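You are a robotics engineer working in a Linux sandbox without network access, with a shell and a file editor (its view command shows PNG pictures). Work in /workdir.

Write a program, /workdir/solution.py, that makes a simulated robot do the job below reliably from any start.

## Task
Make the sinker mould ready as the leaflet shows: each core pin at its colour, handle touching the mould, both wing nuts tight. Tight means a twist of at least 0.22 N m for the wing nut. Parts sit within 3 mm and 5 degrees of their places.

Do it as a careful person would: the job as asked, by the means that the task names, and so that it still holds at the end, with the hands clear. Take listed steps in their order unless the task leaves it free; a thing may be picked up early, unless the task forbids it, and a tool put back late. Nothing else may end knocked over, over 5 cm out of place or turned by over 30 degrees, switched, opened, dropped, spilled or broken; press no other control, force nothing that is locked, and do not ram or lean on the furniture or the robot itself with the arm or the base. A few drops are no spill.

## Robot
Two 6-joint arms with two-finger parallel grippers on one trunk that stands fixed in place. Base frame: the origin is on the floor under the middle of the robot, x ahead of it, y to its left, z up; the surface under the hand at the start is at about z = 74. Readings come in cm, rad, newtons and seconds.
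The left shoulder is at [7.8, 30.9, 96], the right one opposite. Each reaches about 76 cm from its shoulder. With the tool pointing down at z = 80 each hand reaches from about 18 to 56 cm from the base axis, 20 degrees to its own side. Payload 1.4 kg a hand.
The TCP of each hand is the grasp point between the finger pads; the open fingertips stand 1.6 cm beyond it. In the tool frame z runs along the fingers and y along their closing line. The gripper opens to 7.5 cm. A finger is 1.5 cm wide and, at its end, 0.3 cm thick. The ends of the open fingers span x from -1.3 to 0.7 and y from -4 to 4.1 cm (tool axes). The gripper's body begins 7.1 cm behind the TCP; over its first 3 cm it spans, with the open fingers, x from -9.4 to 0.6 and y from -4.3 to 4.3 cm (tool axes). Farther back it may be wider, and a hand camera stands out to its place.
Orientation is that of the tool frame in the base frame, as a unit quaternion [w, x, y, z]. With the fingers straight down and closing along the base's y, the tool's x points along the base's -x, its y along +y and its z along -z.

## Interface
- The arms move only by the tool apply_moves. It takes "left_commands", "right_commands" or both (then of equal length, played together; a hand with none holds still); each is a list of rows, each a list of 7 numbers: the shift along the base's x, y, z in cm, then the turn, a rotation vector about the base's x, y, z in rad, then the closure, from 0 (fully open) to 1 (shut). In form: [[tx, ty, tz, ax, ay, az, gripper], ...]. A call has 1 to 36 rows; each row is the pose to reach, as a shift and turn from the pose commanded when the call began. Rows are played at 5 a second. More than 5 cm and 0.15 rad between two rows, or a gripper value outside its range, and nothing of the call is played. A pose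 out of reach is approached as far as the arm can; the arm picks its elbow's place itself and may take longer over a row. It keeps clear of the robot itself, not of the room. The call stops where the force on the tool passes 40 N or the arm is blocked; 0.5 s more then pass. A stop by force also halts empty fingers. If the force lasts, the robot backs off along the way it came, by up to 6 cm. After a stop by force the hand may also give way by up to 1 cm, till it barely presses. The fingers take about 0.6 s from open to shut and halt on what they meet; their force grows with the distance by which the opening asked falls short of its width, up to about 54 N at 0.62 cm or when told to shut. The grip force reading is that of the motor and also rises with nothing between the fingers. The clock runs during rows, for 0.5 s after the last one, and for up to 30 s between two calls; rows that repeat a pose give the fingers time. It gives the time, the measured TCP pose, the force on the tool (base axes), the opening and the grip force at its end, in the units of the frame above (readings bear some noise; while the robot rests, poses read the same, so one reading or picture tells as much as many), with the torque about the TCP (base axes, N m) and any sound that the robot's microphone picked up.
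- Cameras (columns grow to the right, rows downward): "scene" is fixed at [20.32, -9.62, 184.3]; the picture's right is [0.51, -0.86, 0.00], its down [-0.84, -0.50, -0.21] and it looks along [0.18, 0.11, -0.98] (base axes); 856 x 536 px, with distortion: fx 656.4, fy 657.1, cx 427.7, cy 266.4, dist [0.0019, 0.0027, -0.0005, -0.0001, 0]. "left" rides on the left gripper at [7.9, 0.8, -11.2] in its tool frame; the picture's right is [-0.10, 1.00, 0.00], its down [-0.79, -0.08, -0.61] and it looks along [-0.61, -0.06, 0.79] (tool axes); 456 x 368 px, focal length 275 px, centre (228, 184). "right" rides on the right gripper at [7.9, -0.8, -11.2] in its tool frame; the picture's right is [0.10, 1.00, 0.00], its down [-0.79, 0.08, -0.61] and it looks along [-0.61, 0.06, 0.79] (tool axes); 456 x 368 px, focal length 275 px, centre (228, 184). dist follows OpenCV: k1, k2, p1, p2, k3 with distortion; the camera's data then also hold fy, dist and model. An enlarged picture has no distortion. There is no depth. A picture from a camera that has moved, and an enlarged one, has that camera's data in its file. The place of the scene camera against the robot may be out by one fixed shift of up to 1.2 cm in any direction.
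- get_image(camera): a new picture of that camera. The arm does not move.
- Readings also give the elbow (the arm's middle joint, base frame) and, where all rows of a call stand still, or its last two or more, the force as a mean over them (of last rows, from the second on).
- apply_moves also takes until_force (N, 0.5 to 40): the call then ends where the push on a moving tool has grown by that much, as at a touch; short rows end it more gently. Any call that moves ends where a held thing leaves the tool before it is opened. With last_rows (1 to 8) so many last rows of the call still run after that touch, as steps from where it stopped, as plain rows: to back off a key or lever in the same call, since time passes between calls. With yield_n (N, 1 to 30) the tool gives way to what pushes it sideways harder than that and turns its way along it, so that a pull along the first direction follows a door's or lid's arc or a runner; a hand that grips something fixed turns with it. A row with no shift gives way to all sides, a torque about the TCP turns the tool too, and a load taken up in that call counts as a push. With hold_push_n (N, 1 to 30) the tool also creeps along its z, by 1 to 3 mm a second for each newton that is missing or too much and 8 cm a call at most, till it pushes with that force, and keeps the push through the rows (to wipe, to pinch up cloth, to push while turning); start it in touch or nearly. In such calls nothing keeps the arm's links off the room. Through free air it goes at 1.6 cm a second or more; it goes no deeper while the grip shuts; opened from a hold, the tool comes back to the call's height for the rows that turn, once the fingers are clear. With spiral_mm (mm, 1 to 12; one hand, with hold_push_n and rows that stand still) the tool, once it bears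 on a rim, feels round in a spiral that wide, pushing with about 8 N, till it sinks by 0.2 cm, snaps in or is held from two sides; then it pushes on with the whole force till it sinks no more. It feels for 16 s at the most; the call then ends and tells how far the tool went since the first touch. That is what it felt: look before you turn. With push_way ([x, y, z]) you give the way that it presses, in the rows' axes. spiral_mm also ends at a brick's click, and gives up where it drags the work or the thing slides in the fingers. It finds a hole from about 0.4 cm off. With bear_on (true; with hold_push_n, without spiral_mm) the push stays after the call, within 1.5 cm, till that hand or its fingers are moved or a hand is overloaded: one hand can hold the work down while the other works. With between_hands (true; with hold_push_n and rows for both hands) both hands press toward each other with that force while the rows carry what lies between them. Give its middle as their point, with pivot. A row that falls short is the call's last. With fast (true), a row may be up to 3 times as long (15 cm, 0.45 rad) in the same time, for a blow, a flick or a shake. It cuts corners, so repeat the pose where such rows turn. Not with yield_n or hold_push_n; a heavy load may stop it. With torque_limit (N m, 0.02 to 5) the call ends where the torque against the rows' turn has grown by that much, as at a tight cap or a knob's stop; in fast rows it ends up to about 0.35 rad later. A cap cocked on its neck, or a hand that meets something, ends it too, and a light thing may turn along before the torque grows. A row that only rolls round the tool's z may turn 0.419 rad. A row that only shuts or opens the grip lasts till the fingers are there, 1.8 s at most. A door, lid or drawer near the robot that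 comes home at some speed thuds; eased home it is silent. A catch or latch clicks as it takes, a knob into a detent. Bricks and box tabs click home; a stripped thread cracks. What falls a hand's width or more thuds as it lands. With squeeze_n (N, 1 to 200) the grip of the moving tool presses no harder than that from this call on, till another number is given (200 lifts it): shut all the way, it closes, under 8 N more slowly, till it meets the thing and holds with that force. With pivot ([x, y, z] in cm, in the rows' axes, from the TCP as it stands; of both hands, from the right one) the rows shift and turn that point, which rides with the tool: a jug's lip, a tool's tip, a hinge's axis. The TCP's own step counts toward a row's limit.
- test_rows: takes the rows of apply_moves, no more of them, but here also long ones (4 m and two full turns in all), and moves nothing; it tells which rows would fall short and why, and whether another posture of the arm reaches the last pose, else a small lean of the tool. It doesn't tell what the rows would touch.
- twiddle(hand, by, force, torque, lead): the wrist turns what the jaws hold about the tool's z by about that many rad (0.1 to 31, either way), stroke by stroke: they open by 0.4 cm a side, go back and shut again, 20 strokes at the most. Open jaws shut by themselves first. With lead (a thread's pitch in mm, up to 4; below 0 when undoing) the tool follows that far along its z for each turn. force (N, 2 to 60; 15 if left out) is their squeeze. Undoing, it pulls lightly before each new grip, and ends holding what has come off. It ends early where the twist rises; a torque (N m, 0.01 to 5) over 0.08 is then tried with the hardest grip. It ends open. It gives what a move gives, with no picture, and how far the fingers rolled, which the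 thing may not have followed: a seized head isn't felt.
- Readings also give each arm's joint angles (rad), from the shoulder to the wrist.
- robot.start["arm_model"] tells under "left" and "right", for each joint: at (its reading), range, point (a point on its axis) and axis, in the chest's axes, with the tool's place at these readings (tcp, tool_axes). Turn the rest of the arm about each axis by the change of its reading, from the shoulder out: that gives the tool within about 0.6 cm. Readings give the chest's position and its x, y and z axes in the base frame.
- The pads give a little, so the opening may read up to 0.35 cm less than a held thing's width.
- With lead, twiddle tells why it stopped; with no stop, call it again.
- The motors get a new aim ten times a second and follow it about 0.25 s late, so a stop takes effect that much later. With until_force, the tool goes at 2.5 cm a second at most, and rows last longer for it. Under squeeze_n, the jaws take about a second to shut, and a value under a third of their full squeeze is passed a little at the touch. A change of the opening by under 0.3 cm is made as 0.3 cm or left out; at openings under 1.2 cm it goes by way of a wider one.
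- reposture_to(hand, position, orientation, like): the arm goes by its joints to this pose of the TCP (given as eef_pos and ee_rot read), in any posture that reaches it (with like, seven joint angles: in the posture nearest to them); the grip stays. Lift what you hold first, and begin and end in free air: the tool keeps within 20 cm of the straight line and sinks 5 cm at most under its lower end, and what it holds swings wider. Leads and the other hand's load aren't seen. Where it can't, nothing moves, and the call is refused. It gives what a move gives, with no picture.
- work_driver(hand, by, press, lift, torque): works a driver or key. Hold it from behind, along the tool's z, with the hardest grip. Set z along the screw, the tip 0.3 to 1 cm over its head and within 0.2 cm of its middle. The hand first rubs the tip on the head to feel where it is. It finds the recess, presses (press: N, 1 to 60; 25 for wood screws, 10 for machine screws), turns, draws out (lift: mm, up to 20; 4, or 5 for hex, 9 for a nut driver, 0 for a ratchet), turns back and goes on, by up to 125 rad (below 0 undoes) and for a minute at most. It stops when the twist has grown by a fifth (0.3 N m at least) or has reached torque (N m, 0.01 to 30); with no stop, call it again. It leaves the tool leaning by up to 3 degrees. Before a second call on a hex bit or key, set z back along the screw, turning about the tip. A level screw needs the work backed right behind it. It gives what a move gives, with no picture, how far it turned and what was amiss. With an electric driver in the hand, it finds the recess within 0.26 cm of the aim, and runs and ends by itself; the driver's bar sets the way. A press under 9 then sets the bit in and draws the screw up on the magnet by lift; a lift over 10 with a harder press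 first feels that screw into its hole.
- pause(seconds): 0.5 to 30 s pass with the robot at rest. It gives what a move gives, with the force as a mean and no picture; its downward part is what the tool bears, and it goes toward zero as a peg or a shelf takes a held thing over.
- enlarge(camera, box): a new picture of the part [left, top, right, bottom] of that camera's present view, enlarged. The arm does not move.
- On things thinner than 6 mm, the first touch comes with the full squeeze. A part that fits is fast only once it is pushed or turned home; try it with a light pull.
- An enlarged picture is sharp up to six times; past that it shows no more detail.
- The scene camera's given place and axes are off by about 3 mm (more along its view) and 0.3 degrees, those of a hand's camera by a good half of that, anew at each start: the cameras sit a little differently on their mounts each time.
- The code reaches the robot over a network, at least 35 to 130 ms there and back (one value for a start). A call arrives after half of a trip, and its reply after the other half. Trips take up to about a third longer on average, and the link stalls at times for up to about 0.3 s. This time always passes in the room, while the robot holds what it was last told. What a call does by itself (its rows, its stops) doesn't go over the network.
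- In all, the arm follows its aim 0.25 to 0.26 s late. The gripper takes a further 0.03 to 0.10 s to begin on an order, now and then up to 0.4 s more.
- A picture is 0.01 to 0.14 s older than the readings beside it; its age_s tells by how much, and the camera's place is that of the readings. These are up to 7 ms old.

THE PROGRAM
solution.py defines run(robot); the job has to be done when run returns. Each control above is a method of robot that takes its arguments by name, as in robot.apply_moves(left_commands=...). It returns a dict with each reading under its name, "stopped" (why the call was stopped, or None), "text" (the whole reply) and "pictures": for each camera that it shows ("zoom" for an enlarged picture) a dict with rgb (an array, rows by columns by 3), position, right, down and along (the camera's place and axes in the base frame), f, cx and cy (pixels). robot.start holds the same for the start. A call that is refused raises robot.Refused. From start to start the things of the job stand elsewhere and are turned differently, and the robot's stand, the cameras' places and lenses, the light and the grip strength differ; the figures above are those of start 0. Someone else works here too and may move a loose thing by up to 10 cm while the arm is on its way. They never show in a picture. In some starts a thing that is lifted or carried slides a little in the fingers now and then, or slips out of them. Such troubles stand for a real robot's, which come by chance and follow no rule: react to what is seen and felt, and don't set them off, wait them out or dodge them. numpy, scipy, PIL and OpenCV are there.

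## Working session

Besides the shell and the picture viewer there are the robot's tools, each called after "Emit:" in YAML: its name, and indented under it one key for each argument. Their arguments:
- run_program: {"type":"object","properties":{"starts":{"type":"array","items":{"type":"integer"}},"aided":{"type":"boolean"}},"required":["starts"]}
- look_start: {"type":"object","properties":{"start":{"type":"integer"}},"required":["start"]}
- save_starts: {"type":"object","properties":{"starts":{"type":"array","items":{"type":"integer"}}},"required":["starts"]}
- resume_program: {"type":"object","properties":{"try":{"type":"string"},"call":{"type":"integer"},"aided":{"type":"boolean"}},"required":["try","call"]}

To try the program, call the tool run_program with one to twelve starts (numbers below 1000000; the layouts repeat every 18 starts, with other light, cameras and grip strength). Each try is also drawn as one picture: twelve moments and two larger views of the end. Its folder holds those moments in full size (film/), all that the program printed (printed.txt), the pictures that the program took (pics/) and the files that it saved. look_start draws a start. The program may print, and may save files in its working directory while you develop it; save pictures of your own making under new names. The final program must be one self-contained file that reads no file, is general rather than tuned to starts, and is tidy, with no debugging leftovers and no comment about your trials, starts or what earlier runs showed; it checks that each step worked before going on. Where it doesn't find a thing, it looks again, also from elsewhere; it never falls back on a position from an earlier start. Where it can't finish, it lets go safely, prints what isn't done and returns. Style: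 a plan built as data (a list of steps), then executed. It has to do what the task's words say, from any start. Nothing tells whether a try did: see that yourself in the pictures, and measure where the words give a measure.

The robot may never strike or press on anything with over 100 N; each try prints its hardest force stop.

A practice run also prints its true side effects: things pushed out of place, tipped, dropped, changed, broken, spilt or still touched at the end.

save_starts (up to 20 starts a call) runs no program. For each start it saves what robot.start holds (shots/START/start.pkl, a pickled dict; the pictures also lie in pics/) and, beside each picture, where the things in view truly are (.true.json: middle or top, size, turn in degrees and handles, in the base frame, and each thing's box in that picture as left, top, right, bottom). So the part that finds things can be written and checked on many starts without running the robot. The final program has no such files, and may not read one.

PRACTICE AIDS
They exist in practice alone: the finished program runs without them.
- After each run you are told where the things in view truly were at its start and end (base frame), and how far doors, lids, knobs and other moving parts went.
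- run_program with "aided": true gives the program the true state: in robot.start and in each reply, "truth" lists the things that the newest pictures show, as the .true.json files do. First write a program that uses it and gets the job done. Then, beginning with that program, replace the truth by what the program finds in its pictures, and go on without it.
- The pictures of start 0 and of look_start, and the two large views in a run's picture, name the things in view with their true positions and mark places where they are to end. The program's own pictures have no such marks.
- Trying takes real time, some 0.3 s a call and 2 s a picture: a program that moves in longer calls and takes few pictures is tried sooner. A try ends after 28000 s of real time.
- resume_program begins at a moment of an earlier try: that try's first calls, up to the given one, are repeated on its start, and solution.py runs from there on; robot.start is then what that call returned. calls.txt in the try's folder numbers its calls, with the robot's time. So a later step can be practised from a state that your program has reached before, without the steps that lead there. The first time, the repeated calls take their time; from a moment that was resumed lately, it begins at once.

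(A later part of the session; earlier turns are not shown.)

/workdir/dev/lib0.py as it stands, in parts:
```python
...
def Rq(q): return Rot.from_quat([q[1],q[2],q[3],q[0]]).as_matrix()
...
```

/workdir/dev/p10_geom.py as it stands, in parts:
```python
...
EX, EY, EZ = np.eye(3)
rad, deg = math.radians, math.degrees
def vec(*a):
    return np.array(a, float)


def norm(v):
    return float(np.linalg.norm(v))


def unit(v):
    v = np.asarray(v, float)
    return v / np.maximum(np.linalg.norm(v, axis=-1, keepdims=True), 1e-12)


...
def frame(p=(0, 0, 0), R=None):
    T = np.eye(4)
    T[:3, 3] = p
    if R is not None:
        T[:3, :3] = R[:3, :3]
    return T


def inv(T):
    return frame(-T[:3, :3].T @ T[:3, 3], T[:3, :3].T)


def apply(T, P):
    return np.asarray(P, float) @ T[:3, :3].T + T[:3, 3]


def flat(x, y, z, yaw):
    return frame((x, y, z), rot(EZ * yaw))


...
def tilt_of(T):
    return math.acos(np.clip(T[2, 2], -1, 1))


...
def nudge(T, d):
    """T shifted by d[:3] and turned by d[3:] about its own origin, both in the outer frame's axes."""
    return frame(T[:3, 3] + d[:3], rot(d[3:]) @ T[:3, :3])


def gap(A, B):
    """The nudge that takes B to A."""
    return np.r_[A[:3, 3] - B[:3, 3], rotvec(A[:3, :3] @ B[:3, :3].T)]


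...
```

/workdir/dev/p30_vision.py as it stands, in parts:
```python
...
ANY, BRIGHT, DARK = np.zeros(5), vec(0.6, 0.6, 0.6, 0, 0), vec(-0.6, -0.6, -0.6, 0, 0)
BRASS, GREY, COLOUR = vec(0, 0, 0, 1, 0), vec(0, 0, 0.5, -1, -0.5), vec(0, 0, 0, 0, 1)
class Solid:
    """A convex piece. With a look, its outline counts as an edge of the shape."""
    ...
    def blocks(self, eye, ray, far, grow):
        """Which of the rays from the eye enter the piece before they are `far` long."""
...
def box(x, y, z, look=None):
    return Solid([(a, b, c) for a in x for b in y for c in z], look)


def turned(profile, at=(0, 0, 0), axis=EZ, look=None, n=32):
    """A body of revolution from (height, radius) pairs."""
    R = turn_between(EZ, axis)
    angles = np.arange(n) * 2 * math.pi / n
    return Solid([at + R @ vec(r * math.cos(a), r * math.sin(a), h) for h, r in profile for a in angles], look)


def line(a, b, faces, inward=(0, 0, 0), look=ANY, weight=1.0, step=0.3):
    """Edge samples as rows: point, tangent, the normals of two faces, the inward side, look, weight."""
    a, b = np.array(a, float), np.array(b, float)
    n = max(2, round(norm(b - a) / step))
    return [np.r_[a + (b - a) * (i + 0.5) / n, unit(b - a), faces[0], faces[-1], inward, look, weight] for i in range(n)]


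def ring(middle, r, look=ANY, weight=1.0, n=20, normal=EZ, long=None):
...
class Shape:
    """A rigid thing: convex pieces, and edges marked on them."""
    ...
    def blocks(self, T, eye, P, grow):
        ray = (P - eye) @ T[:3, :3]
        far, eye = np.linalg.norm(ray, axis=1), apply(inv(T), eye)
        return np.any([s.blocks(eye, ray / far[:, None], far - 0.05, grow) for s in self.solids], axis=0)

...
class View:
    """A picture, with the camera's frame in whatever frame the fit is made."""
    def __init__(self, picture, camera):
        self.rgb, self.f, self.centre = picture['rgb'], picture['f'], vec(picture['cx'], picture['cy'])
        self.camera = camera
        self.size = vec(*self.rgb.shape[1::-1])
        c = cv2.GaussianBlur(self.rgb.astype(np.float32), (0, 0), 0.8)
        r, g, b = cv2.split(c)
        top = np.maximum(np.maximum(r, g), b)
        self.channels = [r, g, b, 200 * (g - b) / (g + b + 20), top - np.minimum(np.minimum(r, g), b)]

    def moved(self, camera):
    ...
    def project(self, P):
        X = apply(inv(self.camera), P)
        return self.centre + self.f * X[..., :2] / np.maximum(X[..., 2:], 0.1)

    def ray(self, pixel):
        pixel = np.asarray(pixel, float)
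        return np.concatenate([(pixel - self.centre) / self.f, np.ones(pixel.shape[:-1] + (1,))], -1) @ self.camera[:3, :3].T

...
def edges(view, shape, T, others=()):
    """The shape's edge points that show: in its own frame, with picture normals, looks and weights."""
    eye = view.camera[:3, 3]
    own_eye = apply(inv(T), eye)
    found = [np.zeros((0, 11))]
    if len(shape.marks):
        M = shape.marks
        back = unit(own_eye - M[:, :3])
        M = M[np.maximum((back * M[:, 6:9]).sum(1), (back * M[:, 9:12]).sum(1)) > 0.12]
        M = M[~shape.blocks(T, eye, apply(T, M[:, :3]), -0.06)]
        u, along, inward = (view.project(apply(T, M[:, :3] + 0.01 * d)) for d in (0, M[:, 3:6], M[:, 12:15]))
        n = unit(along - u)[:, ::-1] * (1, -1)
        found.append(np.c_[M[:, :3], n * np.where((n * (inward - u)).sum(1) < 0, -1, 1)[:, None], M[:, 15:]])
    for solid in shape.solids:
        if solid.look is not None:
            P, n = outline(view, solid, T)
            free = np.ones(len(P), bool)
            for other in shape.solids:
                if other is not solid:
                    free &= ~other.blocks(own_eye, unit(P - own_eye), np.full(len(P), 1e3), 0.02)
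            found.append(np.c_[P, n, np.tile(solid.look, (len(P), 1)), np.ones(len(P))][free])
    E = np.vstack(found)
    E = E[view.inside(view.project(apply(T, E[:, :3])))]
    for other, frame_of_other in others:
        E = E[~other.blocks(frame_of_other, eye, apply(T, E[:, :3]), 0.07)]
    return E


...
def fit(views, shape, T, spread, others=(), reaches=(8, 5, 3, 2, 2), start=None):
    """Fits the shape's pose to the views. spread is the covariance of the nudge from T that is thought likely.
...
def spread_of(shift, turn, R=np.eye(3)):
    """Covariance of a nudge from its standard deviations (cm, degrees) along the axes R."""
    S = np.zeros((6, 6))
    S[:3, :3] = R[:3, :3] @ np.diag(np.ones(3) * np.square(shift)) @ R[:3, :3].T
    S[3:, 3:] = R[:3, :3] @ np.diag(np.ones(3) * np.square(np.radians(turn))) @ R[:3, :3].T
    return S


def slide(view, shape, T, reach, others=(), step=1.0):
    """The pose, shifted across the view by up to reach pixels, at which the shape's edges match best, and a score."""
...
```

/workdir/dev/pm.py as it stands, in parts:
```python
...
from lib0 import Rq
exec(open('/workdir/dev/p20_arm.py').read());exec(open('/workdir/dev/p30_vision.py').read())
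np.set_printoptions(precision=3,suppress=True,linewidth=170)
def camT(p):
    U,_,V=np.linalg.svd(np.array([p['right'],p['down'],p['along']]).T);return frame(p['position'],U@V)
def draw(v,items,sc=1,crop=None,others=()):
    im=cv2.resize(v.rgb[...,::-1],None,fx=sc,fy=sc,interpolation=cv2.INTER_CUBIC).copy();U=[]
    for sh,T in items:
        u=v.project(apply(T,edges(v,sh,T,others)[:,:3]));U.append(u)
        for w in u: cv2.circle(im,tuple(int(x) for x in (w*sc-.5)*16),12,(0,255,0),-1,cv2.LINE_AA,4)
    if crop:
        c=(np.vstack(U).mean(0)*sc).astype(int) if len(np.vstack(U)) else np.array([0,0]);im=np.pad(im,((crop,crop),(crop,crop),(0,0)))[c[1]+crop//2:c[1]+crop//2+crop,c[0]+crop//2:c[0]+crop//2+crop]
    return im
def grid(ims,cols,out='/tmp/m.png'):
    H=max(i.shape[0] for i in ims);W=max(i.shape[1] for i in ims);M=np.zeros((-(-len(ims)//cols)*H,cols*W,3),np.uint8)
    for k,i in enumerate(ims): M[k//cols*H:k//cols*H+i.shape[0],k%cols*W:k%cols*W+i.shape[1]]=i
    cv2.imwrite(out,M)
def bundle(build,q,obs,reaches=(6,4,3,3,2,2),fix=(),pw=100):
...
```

View /tmp/m.png

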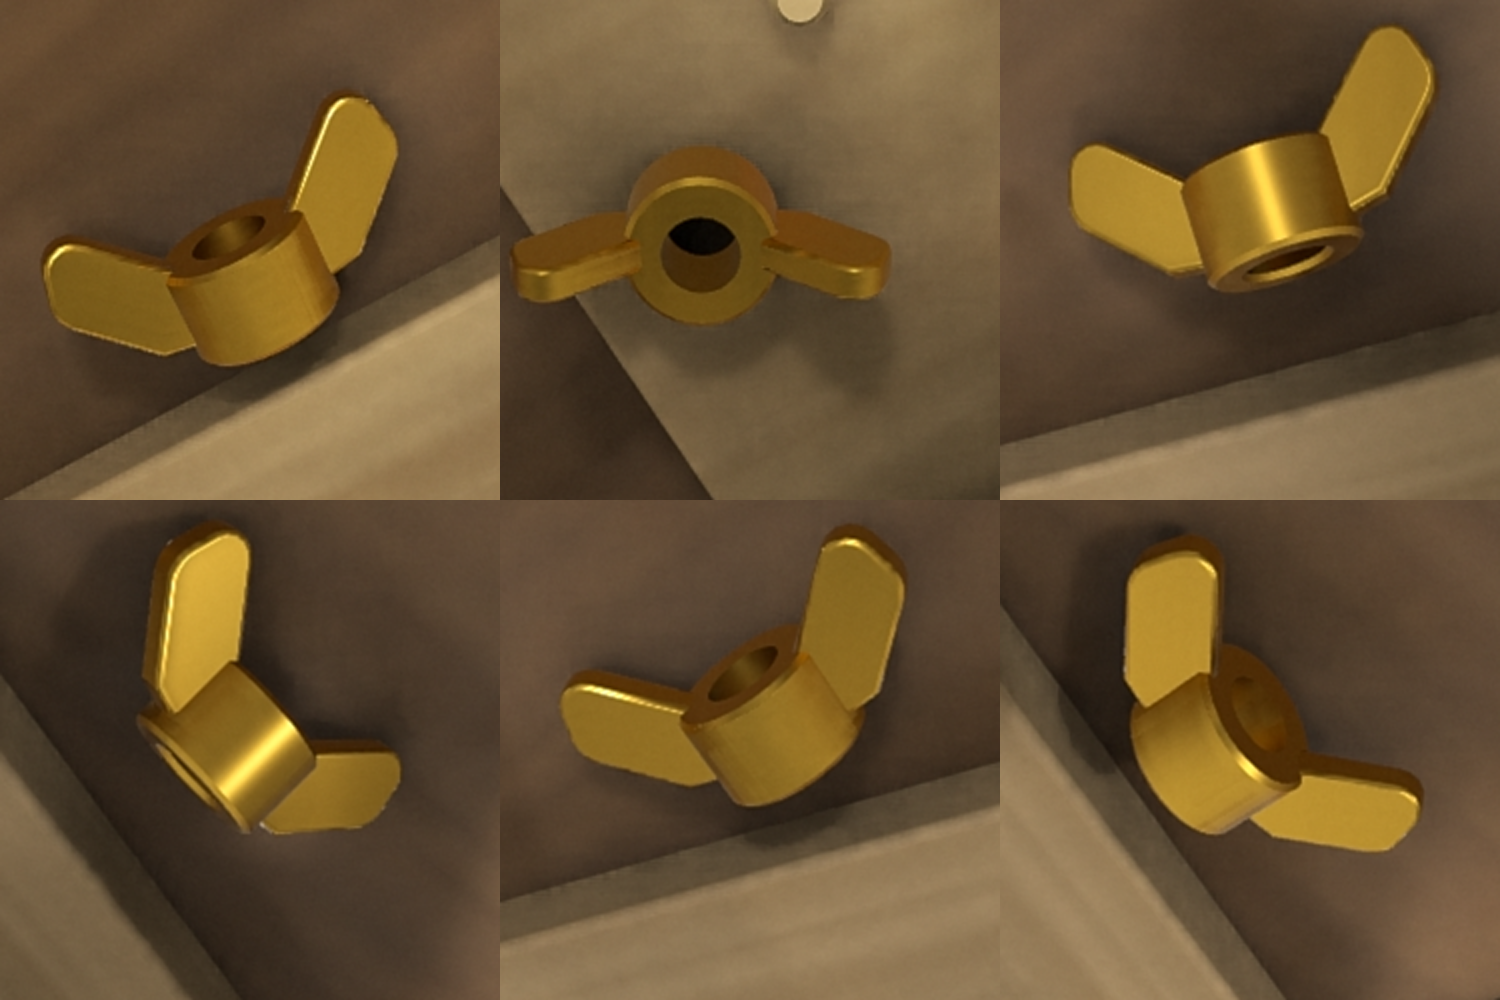

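```bash
cd /workdir/dev; cat > /tmp/b1.py <<'E'
from pm import *
def truthT(t,dz=None):
    return flat(*t['centre'],rad(t['yaw']))
def pinshape(q,r,look):
    return [turned([(-q['hl'],q['re']),(-q['hl']+q['ch'],q['r']),(-q['c2'],q['r']),(0,q['r']-q['c2'])],axis=EY,look=COLOUR),
            turned([(0,r),(q['sl']-q['tl'],r),(q['sl'],r*q['tr'])],axis=EY,look=GREY,n=12)]
def board(q):
    S=[box((-12,12),(-9.5,9.5),(0,1.2))];M=[]
    for a,b,n in(((-12,-9.5),(12,-9.5),-EY),((-12,9.5),(12,9.5),EY),((-12,-9.5),(-12,9.5),-EX),((12,-9.5),(12,9.5),EX)):
        M+=line((*a,q['bz']),(*b,q['bz']),(EZ,),-n,ANY,step=.5)
    for y0,y1,z,hl in((q['ry0'],q['ry1'],q['rz'],q['rl']),(q['fy0'],q['fy1'],q['fz'],q['rl'])):
        for i in range(7):
            x0,x1=max(-hl,(i-3.5)*3.6+.9),min(hl,(i-2.5)*3.6-.9)
            S.append(box((x0,x1),(y0,y1),(1.2,z)))
            M+=line((x0,y0,z),(x1,y0,z),(EZ,),EY)+line((x0,y1,z),(x1,y1,z),(EZ,),-EY)
        for s in(-1,1):M+=line((s*hl,y0,z),(s*hl,y1,z),(EZ,),step=.15)
    for s in(-1,1):M+=ring(vec(s*q['hx'],q['hy'],q['hz']),q['ho'])
    M+=ring(vec(q['hx'],q['hy'],q['hz']),q['hi'])
    for i,c in enumerate('YRBBYR'):
        for s in pinshape(q,q['s'+c],None): S.append(Solid(s.points+vec((i-2.5)*3.6,q['py'],q['pz']),s.look))
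    return Shape(S,M)
q=dict(bz=1.15,ry0=1.4,ry1=2.1,rz=3.0,rl=10.7,fy0=-5.8,fy1=-5.1,fz=2.5,hx=4,hy=7.1,hz=2.0,ho=1.1,hi=.55,hl=3.2,re=.45,ch=.3,r=.75,c2=.08,sl=6.2,tl=.3,tr=.6,sR=.15,sY=.2,sB=.25,py=-2.8,pz=2.8)
obs=[]
for r in('009_start2','009_start14','009_start8'):
    L=pickle.load(open(f'/workdir/runs/{r}/log.pkl','rb'));tr=L[0].get('truth0') or L[0]['truth']
    t=[t for t in tr if t['name']=='pin board'][0];T=flat(*t['centre'][:2],74,rad(t['yaw']))
    vs=[View(l['pic'],camT(l['pic'])) for l in L if l['tag']=='pin board']
    T1,sc=slide(vs[1],board(q),T,50,step=2)
    T1=fit(vs,board(q),T1,spread_of(1,1),reaches=(12,8,6,4)).T
    obs.append(dict(views=vs,T=T1,T0=T,spread=spread_of(1,.5)))
L=pickle.load(open(f'/workdir/runs/010_start0/log.pkl','rb'));tr=L[0]['truth0']
t=[t for t in tr if t['name']=='pin board'][0];T=flat(*t['centre'][:2],74,rad(t['yaw']))
for i in range(6,18,2):
    vs=[View(l['pic'],camT(l['pic'])) for l in L[i:i+2]]
    T1,sc=slide(vs[0],board(q),T,25,step=2)
    T1=fit(vs[:1],board(q),T1,spread_of(1,3),reaches=(8,6,4,3)).T
    obs.append(dict(views=vs,T=T1,T0=T,spread=spread_of(3,5)))
t=time.time();bundle(board,q,obs,reaches=(8,6,4,3,3,2),fix=('hl','hx'));print(time.time()-t)
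grid([draw(o['views'][k],[(board(q),o['T'])]) for o,k in((obs[0],1),(obs[2],1))],2,'/tmp/m1.png')
grid([draw(o['views'][1],[(board(q),o['T'])],1.5) for o in obs[3:7]],2)
E
./r /tmp/b1.py
```

```text
{'bz': 1.148, 'ry0': 1.528, 'ry1': 2.125, 'rz': 3.005, 'rl': 10.754, 'fy0': -5.729, 'fy1': -5.114, 'fz': 2.539, 'hx': 4.0, 'hy': 7.22, 'hz': 1.998, 'ho': 1.093, 'hi': 0.567, 'hl': 3.2, 're': 0.309, 'ch': 0.359, 'r': 0.681, 'c2': 0.202, 'sl': 6.287, 'tl': 0.18, 'tr': 0.626, 'sR': 0.098, 'sY': 0.139, 'sB': 0.25, 'py': -2.827, 'pz': 2.853} [0.22 0.23 0.21 0.15 0.12 0.09 0.09 0.08 0.13 0.58 0.43 0.89 0.69 0.79 0.72 0.55 1.24 0.6  0.87 0.67 0.57]
31.674433946609497
```

View /tmp/m.png

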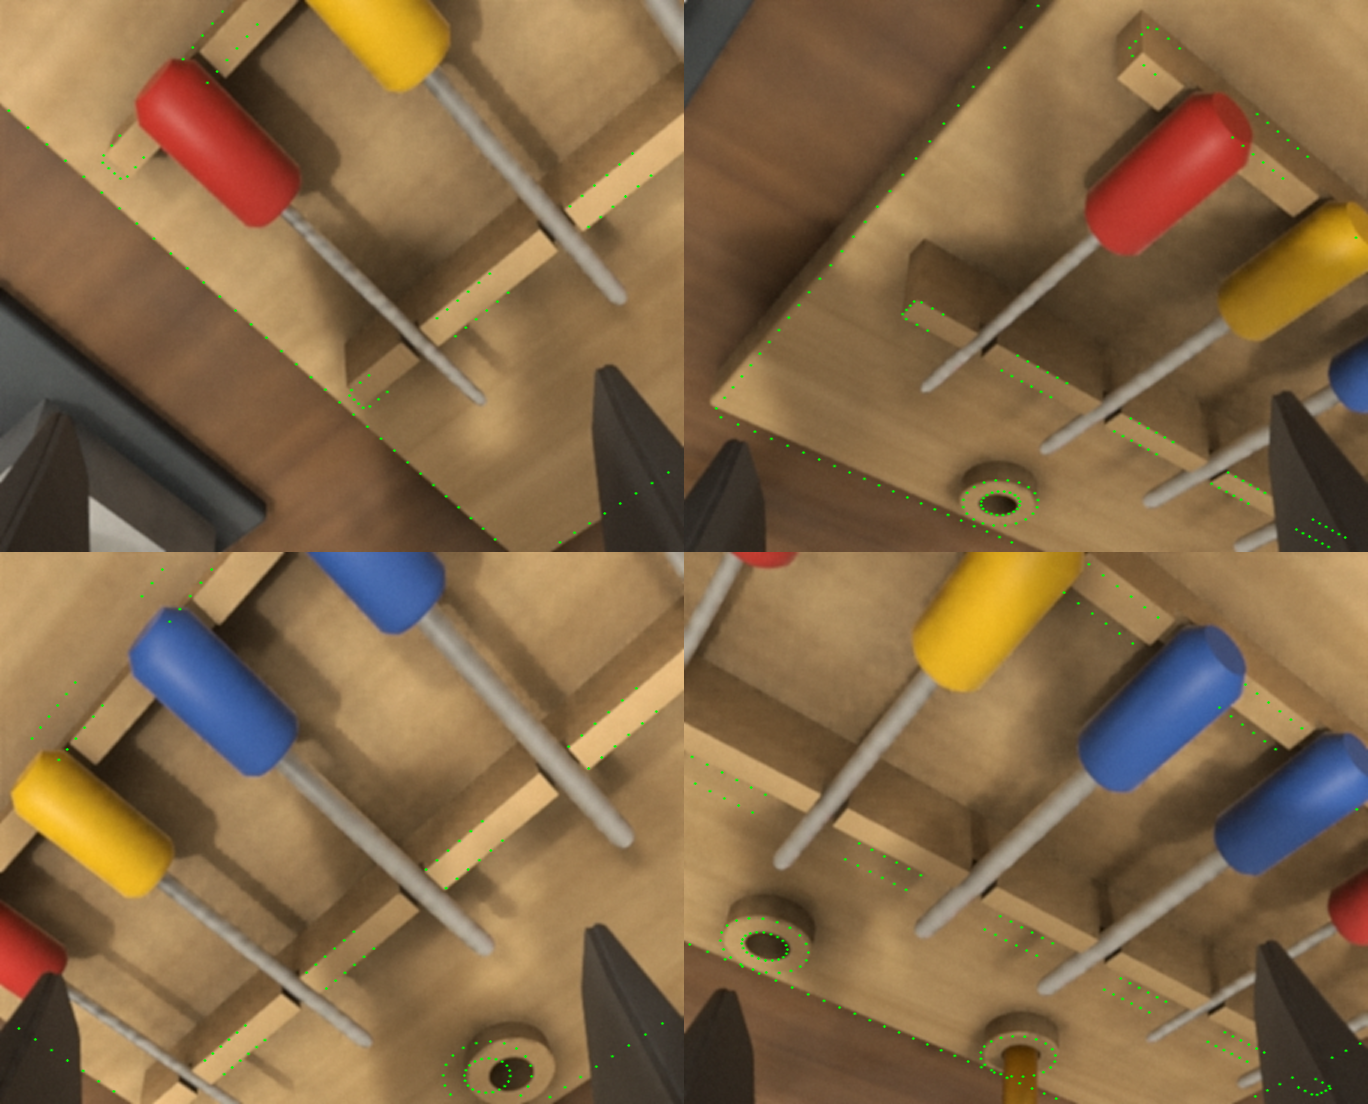

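```bash
cd /workdir/dev; python - <<'E'
s=open('p30_vision.py').read()
s=s.replace("""                if other is not solid:
                    free &= ~other.blocks(own_eye, unit(P - own_eye), np.full(len(P), 1e3), 0.02)
""","""                if other is not solid:
                    far = np.linalg.norm(P - own_eye, axis=1) + (1e3 if other.look is solid.look else 0.05)
                    free &= ~other.blocks(own_eye, unit(P - own_eye), far, 0.02)
""")
open('p30_vision.py','w').write(s)
E
sed -i 's/+.9),min(hl,(i-2.5)\*3.6-.9)/+g),min(hl,(i-2.5)*3.6-g)/; s/for y0,y1,z,hl in((q\[.ry0.\],q\[.ry1.\],q\[.rz.\],q\[.rl.\]),(q\[.fy0.\],q\[.fy1.\],q\[.fz.\],q\[.rl.\])):/for y0,y1,z,hl,g in((q["ry0"],q["ry1"],q["rz"],q["rl"],.3),(q["fy0"],q["fy1"],q["fz"],q["rl"],.85)):/' /tmp/b1.py; ./r /tmp/b1.py
```

```text
{'bz': 1.078, 'ry0': 1.518, 'ry1': 2.093, 'rz': 2.976, 'rl': 10.802, 'fy0': -5.729, 'fy1': -5.114, 'fz': 2.484, 'hx': 4.0, 'hy': 7.217, 'hz': 1.93, 'ho': 1.095, 'hi': 0.556, 'hl': 3.2, 're': 0.354, 'ch': 0.35, 'r': 0.719, 'c2': 0.244, 'sl': 6.286, 'tl': 0.324, 'tr': 0.703, 'sR': 0.114, 'sY': 0.159, 'sB': 0.209, 'py': -2.877, 'pz': 2.836} [0.35 0.4  0.4  0.33 0.31 0.35 0.38 0.45 0.43 0.47 0.67 0.68 0.71 0.46 0.68 0.58 1.1  0.39 0.94 0.68 0.69]
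41.21104979515076
```

View /tmp/m.png

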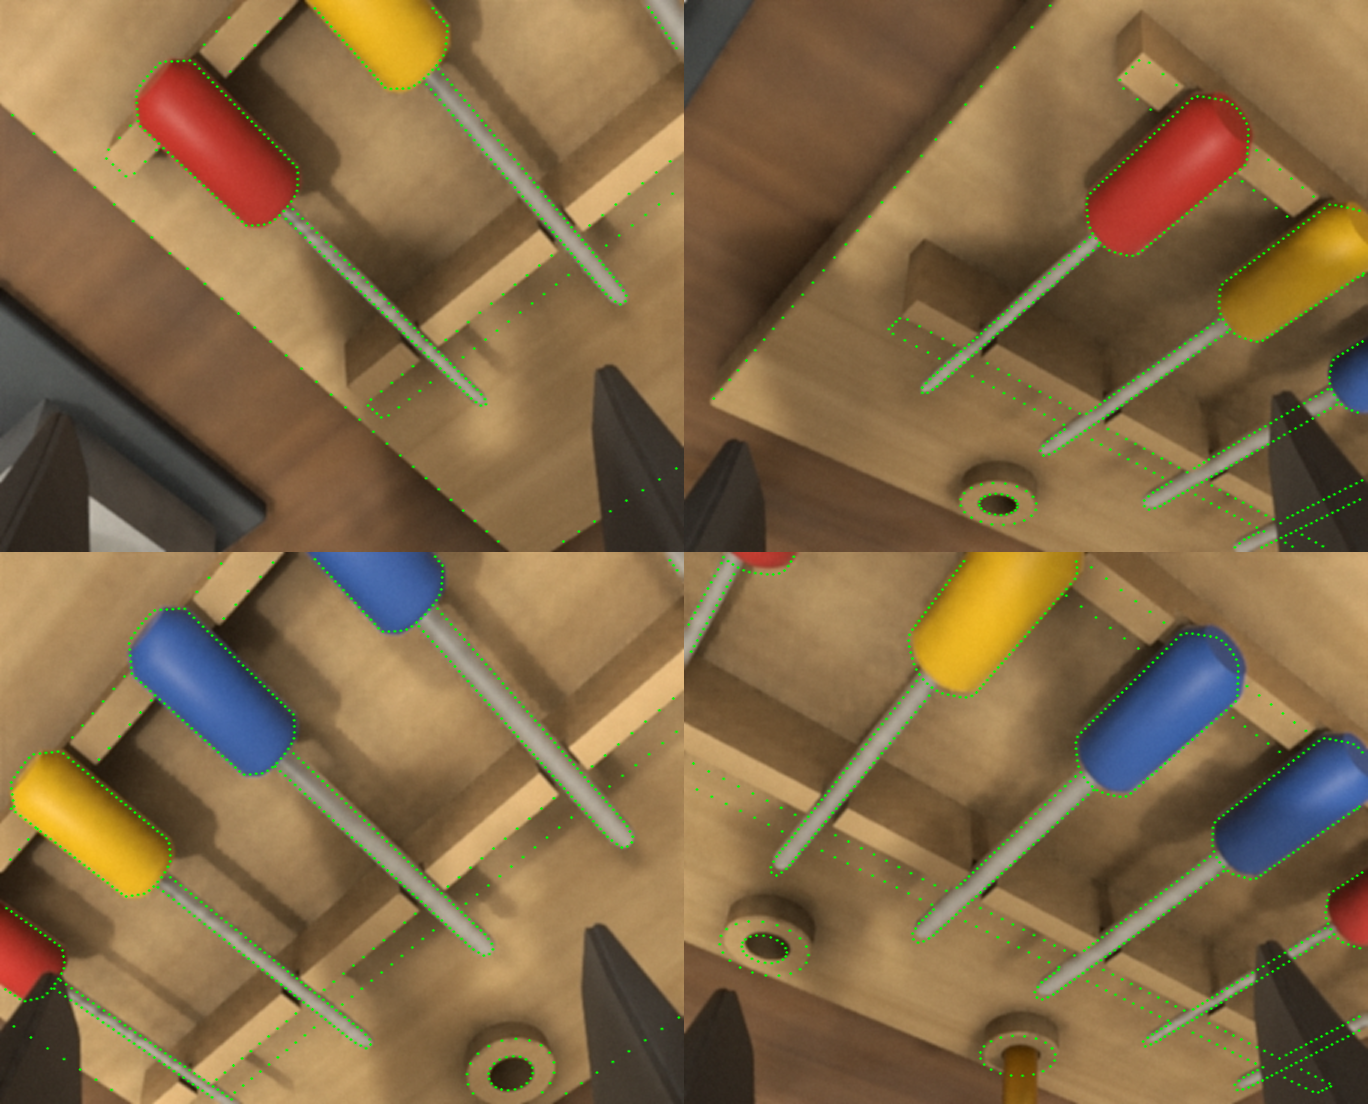

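```bash
cd /workdir/dev; sed -i "s/ry0=1.4,ry1=2.1/ry0=.9,ry1=1.5/; s/hl=3.2,re=.45,ch=.3,r=.75,c2=.08,sl=6.2,tl=.3,tr=.6,sR=.15,sY=.2,sB=.25,py=-2.8/hl=3.35,re=.4,ch=.4,r=.74,c2=.2,sl=6.1,tl=.3,tr=.6,sR=.12,sY=.16,sB=.21,py=-2.7/; s/hy=7.1/hy=7.2/; s/fix=('hl','hx')/fix=('hx',)/" /tmp/b1.py; (./r /tmp/b1.py; cp /tmp/m.png /tmp/mb.png) &
cat > /tmp/b2.py <<'E'
from pm import *
from scipy.spatial.transform import Rotation as Rot
def nut(q):
    hub=turned([(0,q['r']-q['c']),(q['c'],q['r']),(q['h']-q['c'],q['r']),(q['h'],q['r']-q['c'])],look=BRASS)
    P=[(.7,q['z0']),(q['x0'],q['z0']),(q['x1'],q['z1']),(q['x2'],q['z2']),(q['x3'],q['z3']),(q['x4'],q['z4']),(q['x5'],q['z5']),(.7,q['z6'])]
    W=[Solid([(s*x,y,z) for x,z in P for y in(-q['t'],q['t'])],BRASS) for s in(-1,1)]
    return Shape([hub]+W,ring(vec(0,0,q['h']),q['ri'],n=24)+ring(vec(0,0,0),q['rb'],n=24,normal=-EZ))
q=dict(r=.85,c=.06,h=1.1,z0=.2,x0=1.1,x1=1.95,z1=.95,x2=2.05,z2=1.25,x3=2.02,z3=1.7,x4=1.8,z4=1.9,x5=1.55,z5=1.85,z6=1.05,t=.17,ri=.44,rb=.5)
def sil(v,sh,T,sc=.25):
    m=np.zeros((int(v.size[1]*sc),int(v.size[0]*sc)),np.uint8)
    for s in sh.solids: cv2.fillConvexPoly(m,cv2.convexHull(np.int32((v.project(apply(T,s.points))*sc-.5)*8)),1,8,3)
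    return m
obs=[];sh=nut(q)
for st,ids in((0,(33,35,37,39)),(16,(21,23,25,27))):
    L=pickle.load(open(f'/workdir/runs/010_start{st}/log.pkl','rb'))
    for i in ids:
        v=View(L[i]['pic'],camT(L[i]['pic']));m=(cv2.resize(v.channels[3],None,fx=.25,fy=.25,interpolation=cv2.INTER_AREA)>88).astype(np.uint8)
        n,lab,stt,cen=cv2.connectedComponentsWithStats(m);k=1+stt[1:,4].argmax();m=(lab==k).astype(np.uint8);c=(cen[k]+.5)*4;res=[]
        d=norm(L[i]['c']-v.camera[:3,3])
        for R in Rot.random(1500,0).as_matrix():
            T=frame(v.camera[:3,3]+unit(v.ray(c))*d-R@[0,0,.85],R);s=sil(v,sh,T);M=cv2.moments(s,True);dx=cen[k]-[M['m10']/M['m00'],M['m01']/M['m00']]
            s=np.roll(s,np.round(dx[::-1]).astype(int),(0,1));res.append(((s&m).sum()/(s|m).sum(),nudge(T,np.r_[v.camera[:3,:2]@dx*4*d/v.f,0,0,0])))
        res.sort(key=lambda r:-r[0]);F=[fit([v],sh,T,spread_of(1,20),reaches=(12,8,6,4,3)) for _,T in res[:10]];f=max(F,key=lambda f:f.quality)
        print(st,i,np.round([r[0] for r in res[:3]],2),np.round([f.quality for f in F],2),np.round([deg(tilt_of(f.T)) for f in F]))
        obs.append(dict(views=[v],T=f.T,T0=f.T,spread=spread_of(2,20)))
bundle(nut,q,obs,reaches=(6,4,3,3,2),fix=('r',),pw=400)
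grid([draw(o['views'][0],[(nut(q),o['T'])],1.6,crop=400) for o in obs],4,'/tmp/m2.png')
E
./r /tmp/b2.py; wait
```

```text
0 33 [0.82 0.81 0.8 ] [0.89 0.88 0.89 0.84 0.67 0.52 0.89 0.59 0.5  0.53] [ 93.  93.  93.  92. 128. 130.  93. 129. 131. 134.]
0 35 [0.81 0.81 0.77] [0.59 0.57 0.59 0.83 0.83 0.44 0.38 0.26 0.42 0.57] [122. 122. 122.  92.  92. 116. 120. 111. 130. 123.]
0 37 [0.65 0.64 0.64] [0.93 0.93 0.65 0.72 0.42 0.93 0.64 0.93 0.92 0.39] [  1.   1. 134. 131. 154.   1. 135.   1.   2. 156.]
0 39 [0.72 0.7  0.7 ] [0.89 0.69 0.89 0.41 0.89 0.61 0.69 0.45 0.89 0.26] [ 7. 89.  7. 35.  7. 99. 88. 65.  7. 63.]
16 21 [0.69 0.68 0.67] [0.66 0.66 0.63 0.64 0.66 0.67 0.66 0.57 0.62 0.61] [ 98. 118. 125. 124.  98. 127.  98.  98. 124. 124.]
16 23 [0.57 0.57 0.56] [0.22 0.42 0.22 0.3  0.27 0.44 0.33 0.28 0.19 0.4 ] [138. 131. 127. 115. 127. 123. 114. 146. 155. 119.]
16 25 [0.77 0.77 0.77] [0.58 0.5  0.42 0.85 0.48 0.5  0.46 0.43 0.85 0.87] [126. 125.  97.  90.  91.  98.  97. 130.  90.  90.]
16 27 [0.78 0.75 0.75] [0.82 0.56 0.48 0.82 0.66 0.63 0.83 0.56 0.48 0.82] [ 90. 131.  93.  90. 131. 131.  90. 133.  99.  90.]
{'r': 0.85, 'c': 0.047, 'h': 1.129, 'z0': 0.272, 'x0': 1.183, 'x1': 1.962, 'z1': 1.033, 'x2': 2.077, 'z2': 1.339, 'x3': 1.969, 'z3': 1.751, 'x4': 1.792, 'z4': 1.936, 'x5': 1.524, 'z5': 1.901, 'z6': 1.145, 't': 0.16, 'ri': 0.439, 'rb': 0.543} [0.36 0.39 0.25 0.35 0.48 0.63 0.23 0.26]
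{'bz': 1.112, 'ry0': 0.904, 'ry1': 1.518, 'rz': 2.994, 'rl': 10.818, 'fy0': -5.73, 'fy1': -5.115, 'fz': 2.51, 'hx': 4.0, 'hy': 7.212, 'hz': 1.956, 'ho': 1.093, 'hi': 0.554, 'hl': 3.111, 're': 0.475, 'ch': 0.315, 'r': 0.717, 'c2': 0.197, 'sl': 6.307, 'tl': 0.321, 'tr': 0.714, 'sR': 0.114, 'sY': 0.158, 'sB': 0.208, 'py': -2.899, 'pz': 2.858} [0.26 0.3  0.29 0.27 0.26 0.28 0.31 0.38 0.38 0.48 0.55 0.7  0.63 0.46 0.53 0.48 1.04 0.39 0.95 0.71 0.58]
45.32674169540405
```

View /tmp/m2.png

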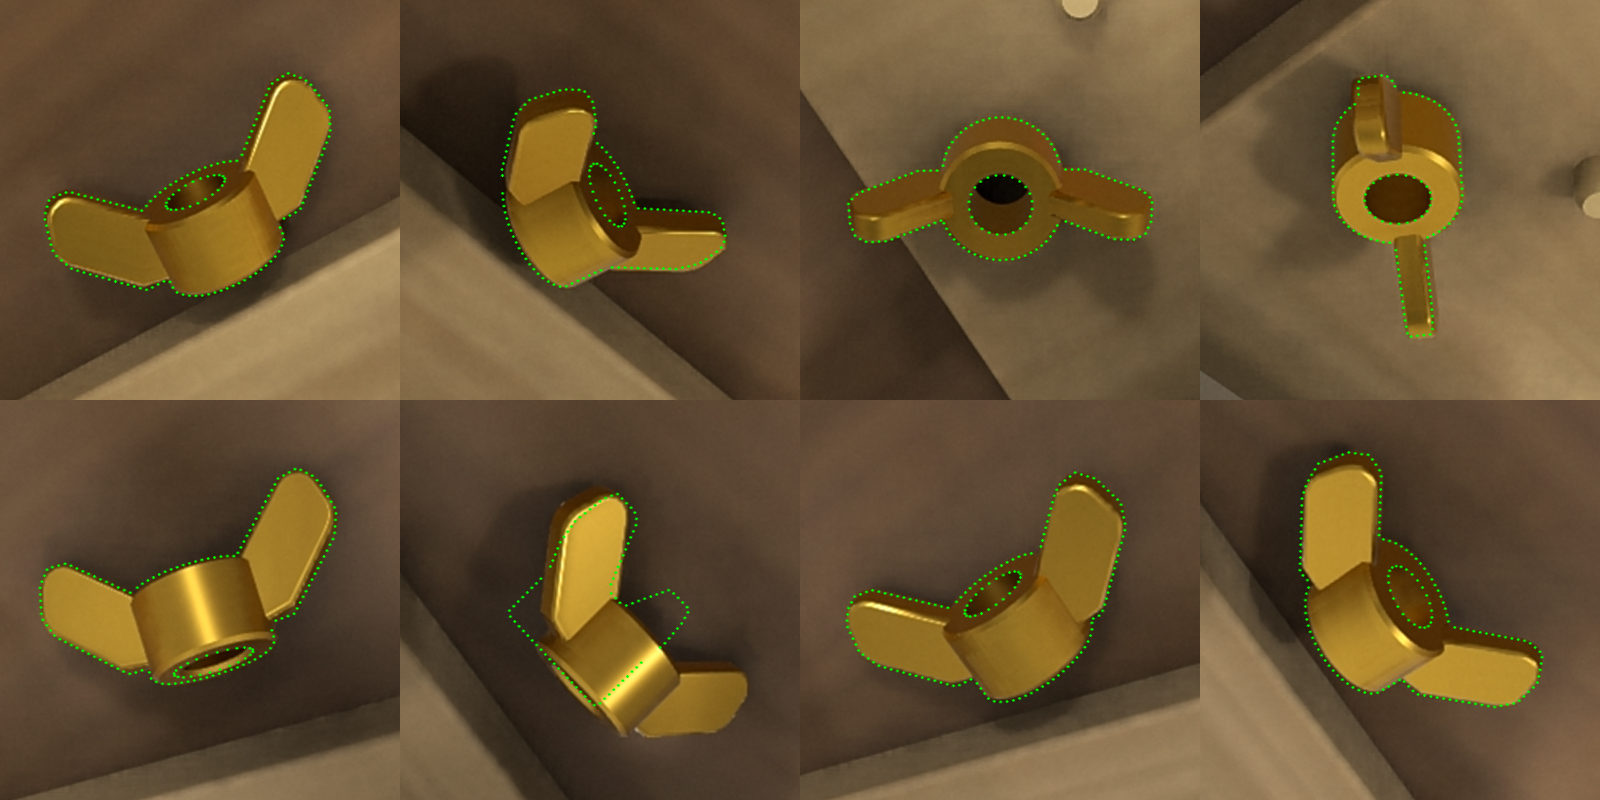

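```bash
cd /workdir/dev; python - <<'E'
s=open('p30_vision.py').read()
s=s.replace("""        top = np.maximum(np.maximum(r, g), b)
        self.channels = [r, g, b, 200 * (g - b) / (g + b + 20), top - np.minimum(np.minimum(r, g), b)]
""","""        wood = float(np.clip(np.median((g[::8, ::8] + 1) / (b[::8, ::8] + 1)), 1.3, 2.0))
        self.channels = [r, g, b, 1.5 * (g - wood * b), np.maximum(np.maximum(r, g), b) - np.minimum(np.minimum(r, g), b)]
""")
open('p30_vision.py','w').write(s)
s=open('/tmp/b2.py').read()
s=s.replace("cv2.resize(v.channels[3],","cv2.resize(200*(v.channels[1]-v.channels[2])/(v.channels[1]+v.channels[2]+20),").replace(">88",">(88 if st==0 else 55)")
open('/tmp/b2.py','w').write(s)
E
./r /tmp/b2.py | tail -1 &
cat > /tmp/b3.py <<'E'
from pm import *
def fingers(q,w):
    S=[]
    for s in(-1,1):
        lv=lambda z,x0,x1,t,t0:[(x,s*(w/2+q['y0']+y),z) for x,y in((x1,0),(x1,t),(x0,0),(x0,t0))]
        a=lv(q['zt'],q['xa0'],q['xa1'],q['ta'],q['ta']);b=lv(q['zb'],q['xb0'],q['xb1'],q['tb'],q['tb']);c=lv(-5.5,q['xc0'],q['xc1'],q['tc'],q['tc0'])
        S+=[Solid(a+b,DARK),Solid(b+c,DARK)]
    S.append(box((-9.4,.6),(-4.3,4.3),(-10,-5.5)))
    return Shape(S)
q=dict(y0=0,zt=1.6,xa0=-.6,xa1=.6,ta=.2,zb=-1.1,xb0=-2.7,xb1=.6,tb=.6,xc0=-6,xc1=.6,tc=2.3,tc0=2.3)
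obs=[]
for st in(0,16):
    L=pickle.load(open(f'/workdir/runs/010_start{st}/log.pkl','rb'))
    for h in('left','right'):
        ls=[l for l in L if l['tag']=='finger' and l['cam']==h];vs=[]
        for l in ls:
            T=frame(l['state'][h+'_eef_pos'],Rq(l['state'][h+'_ee_rot']));vs.append(View(l['pic'],inv(T)@camT(l['pic'])))
        print([l['state'][h+'_gripper_width'] for l in ls],vs[0].camera[:3].ravel())
        args=[(l['state'][h+'_gripper_width'],) for l in ls]
        T=slide(vs[1],fingers(q,*args[1]),np.eye(4),15)[0]
        obs.append(dict(views=vs,args=args,T=T,T0=np.eye(4),spread=spread_of(.1,.2)))
L=pickle.load(open(f'/workdir/runs/009_start2/log.pkl','rb'))
print([(l['cam'],l['state']['right_gripper_width'],l['state']['right_eef_pos']) for l in L[9:]])
bundle(fingers,q,obs,reaches=(10,8,6,4,3,3,2,2),fix=('zt','xa1'),pw=50)
for o in obs:print(gap(o['T'],np.eye(4))*[1,1,1,57,57,57])
grid([draw(o['views'][k],[(fingers(q,*o['args'][k]),o['T'])],1.5) for o in(obs[0],obs[3]) for k in(0,2)],2)
grid([l['pic']['rgb'][::1,::1,::-1] for l in L[9:13]],2,'/tmp/m3.png')
E
./r /tmp/b3.py; wait
```

```text
[7.49, 4.9, 2.3] [ -0.098  -0.786  -0.611   7.962   0.995  -0.077  -0.06    0.809   0.001  -0.614   0.79  -11.388]
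[7.49, 4.9, 2.3] [  0.096  -0.787  -0.609   7.777   0.995   0.077   0.057  -0.775   0.002  -0.612   0.791 -11.309]
[7.5, 4.9, 2.3] [ -0.099  -0.786  -0.61    7.899   0.995  -0.079  -0.06    0.726  -0.001  -0.613   0.79  -11.304]
[7.5, 4.9, 2.3] [  0.096  -0.787  -0.61    7.896   0.995   0.075   0.06   -0.723  -0.001  -0.613   0.79  -11.3  ]
[('scene', 7.5, [30.06, -45.96, 84.83]), ('scene', 7.5, [30.06, -45.96, 84.83]), ('scene', 0.0, [30.17, -45.14, 84.06]), ('scene', 0.0, [30.17, -45.14, 84.06]), ('scene', 7.5, [29.79, -44.68, 83.14]), ('scene', 7.5, [29.79, -44.68, 83.14]), ('scene', 0.0, [30.01, -44.92, 83.73]), ('scene', 0.0, [30.01, -44.92, 83.73]), ('scene', 2.2, [30.31, -44.72, 84.01]), ('scene', 2.2, [30.31, -44.72, 84.01])]
{'y0': 0.012, 'zt': 1.6, 'xa0': -0.619, 'xa1': 0.6, 'ta': 0.275, 'zb': -1.138, 'xb0': -2.649, 'xb1': 0.621, 'tb': 0.75, 'xc0': -4.678, 'xc1': 0.657, 'tc': 2.542, 'tc0': 2.298} [0.28 0.27 0.22 0.21 0.13 0.18 0.32 0.21 0.2  0.47 0.2  0.18]
[-0.03  -0.099 -0.179  0.293 -0.001  0.128]
[-0.157  0.132  0.067  0.209 -0.027  0.062]
[-0.053 -0.084 -0.18   0.003  0.026 -0.172]
[ 0.18   0.004 -0.231  0.012 -0.014  0.611]
{'r': 0.85, 'c': 0.027, 'h': 1.11, 'z0': 0.26, 'x0': 1.165, 'x1': 2.003, 'z1': 1.063, 'x2': 2.108, 'z2': 1.298, 'x3': 1.997, 'z3': 1.759, 'x4': 1.803, 'z4': 1.946, 'x5': 1.563, 'z5': 1.923, 'z6': 1.115, 't': 0.163, 'ri': 0.443, 'rb': 0.459} [0.25 0.23 0.23 0.23 0.6  0.63 0.24 0.21]
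```

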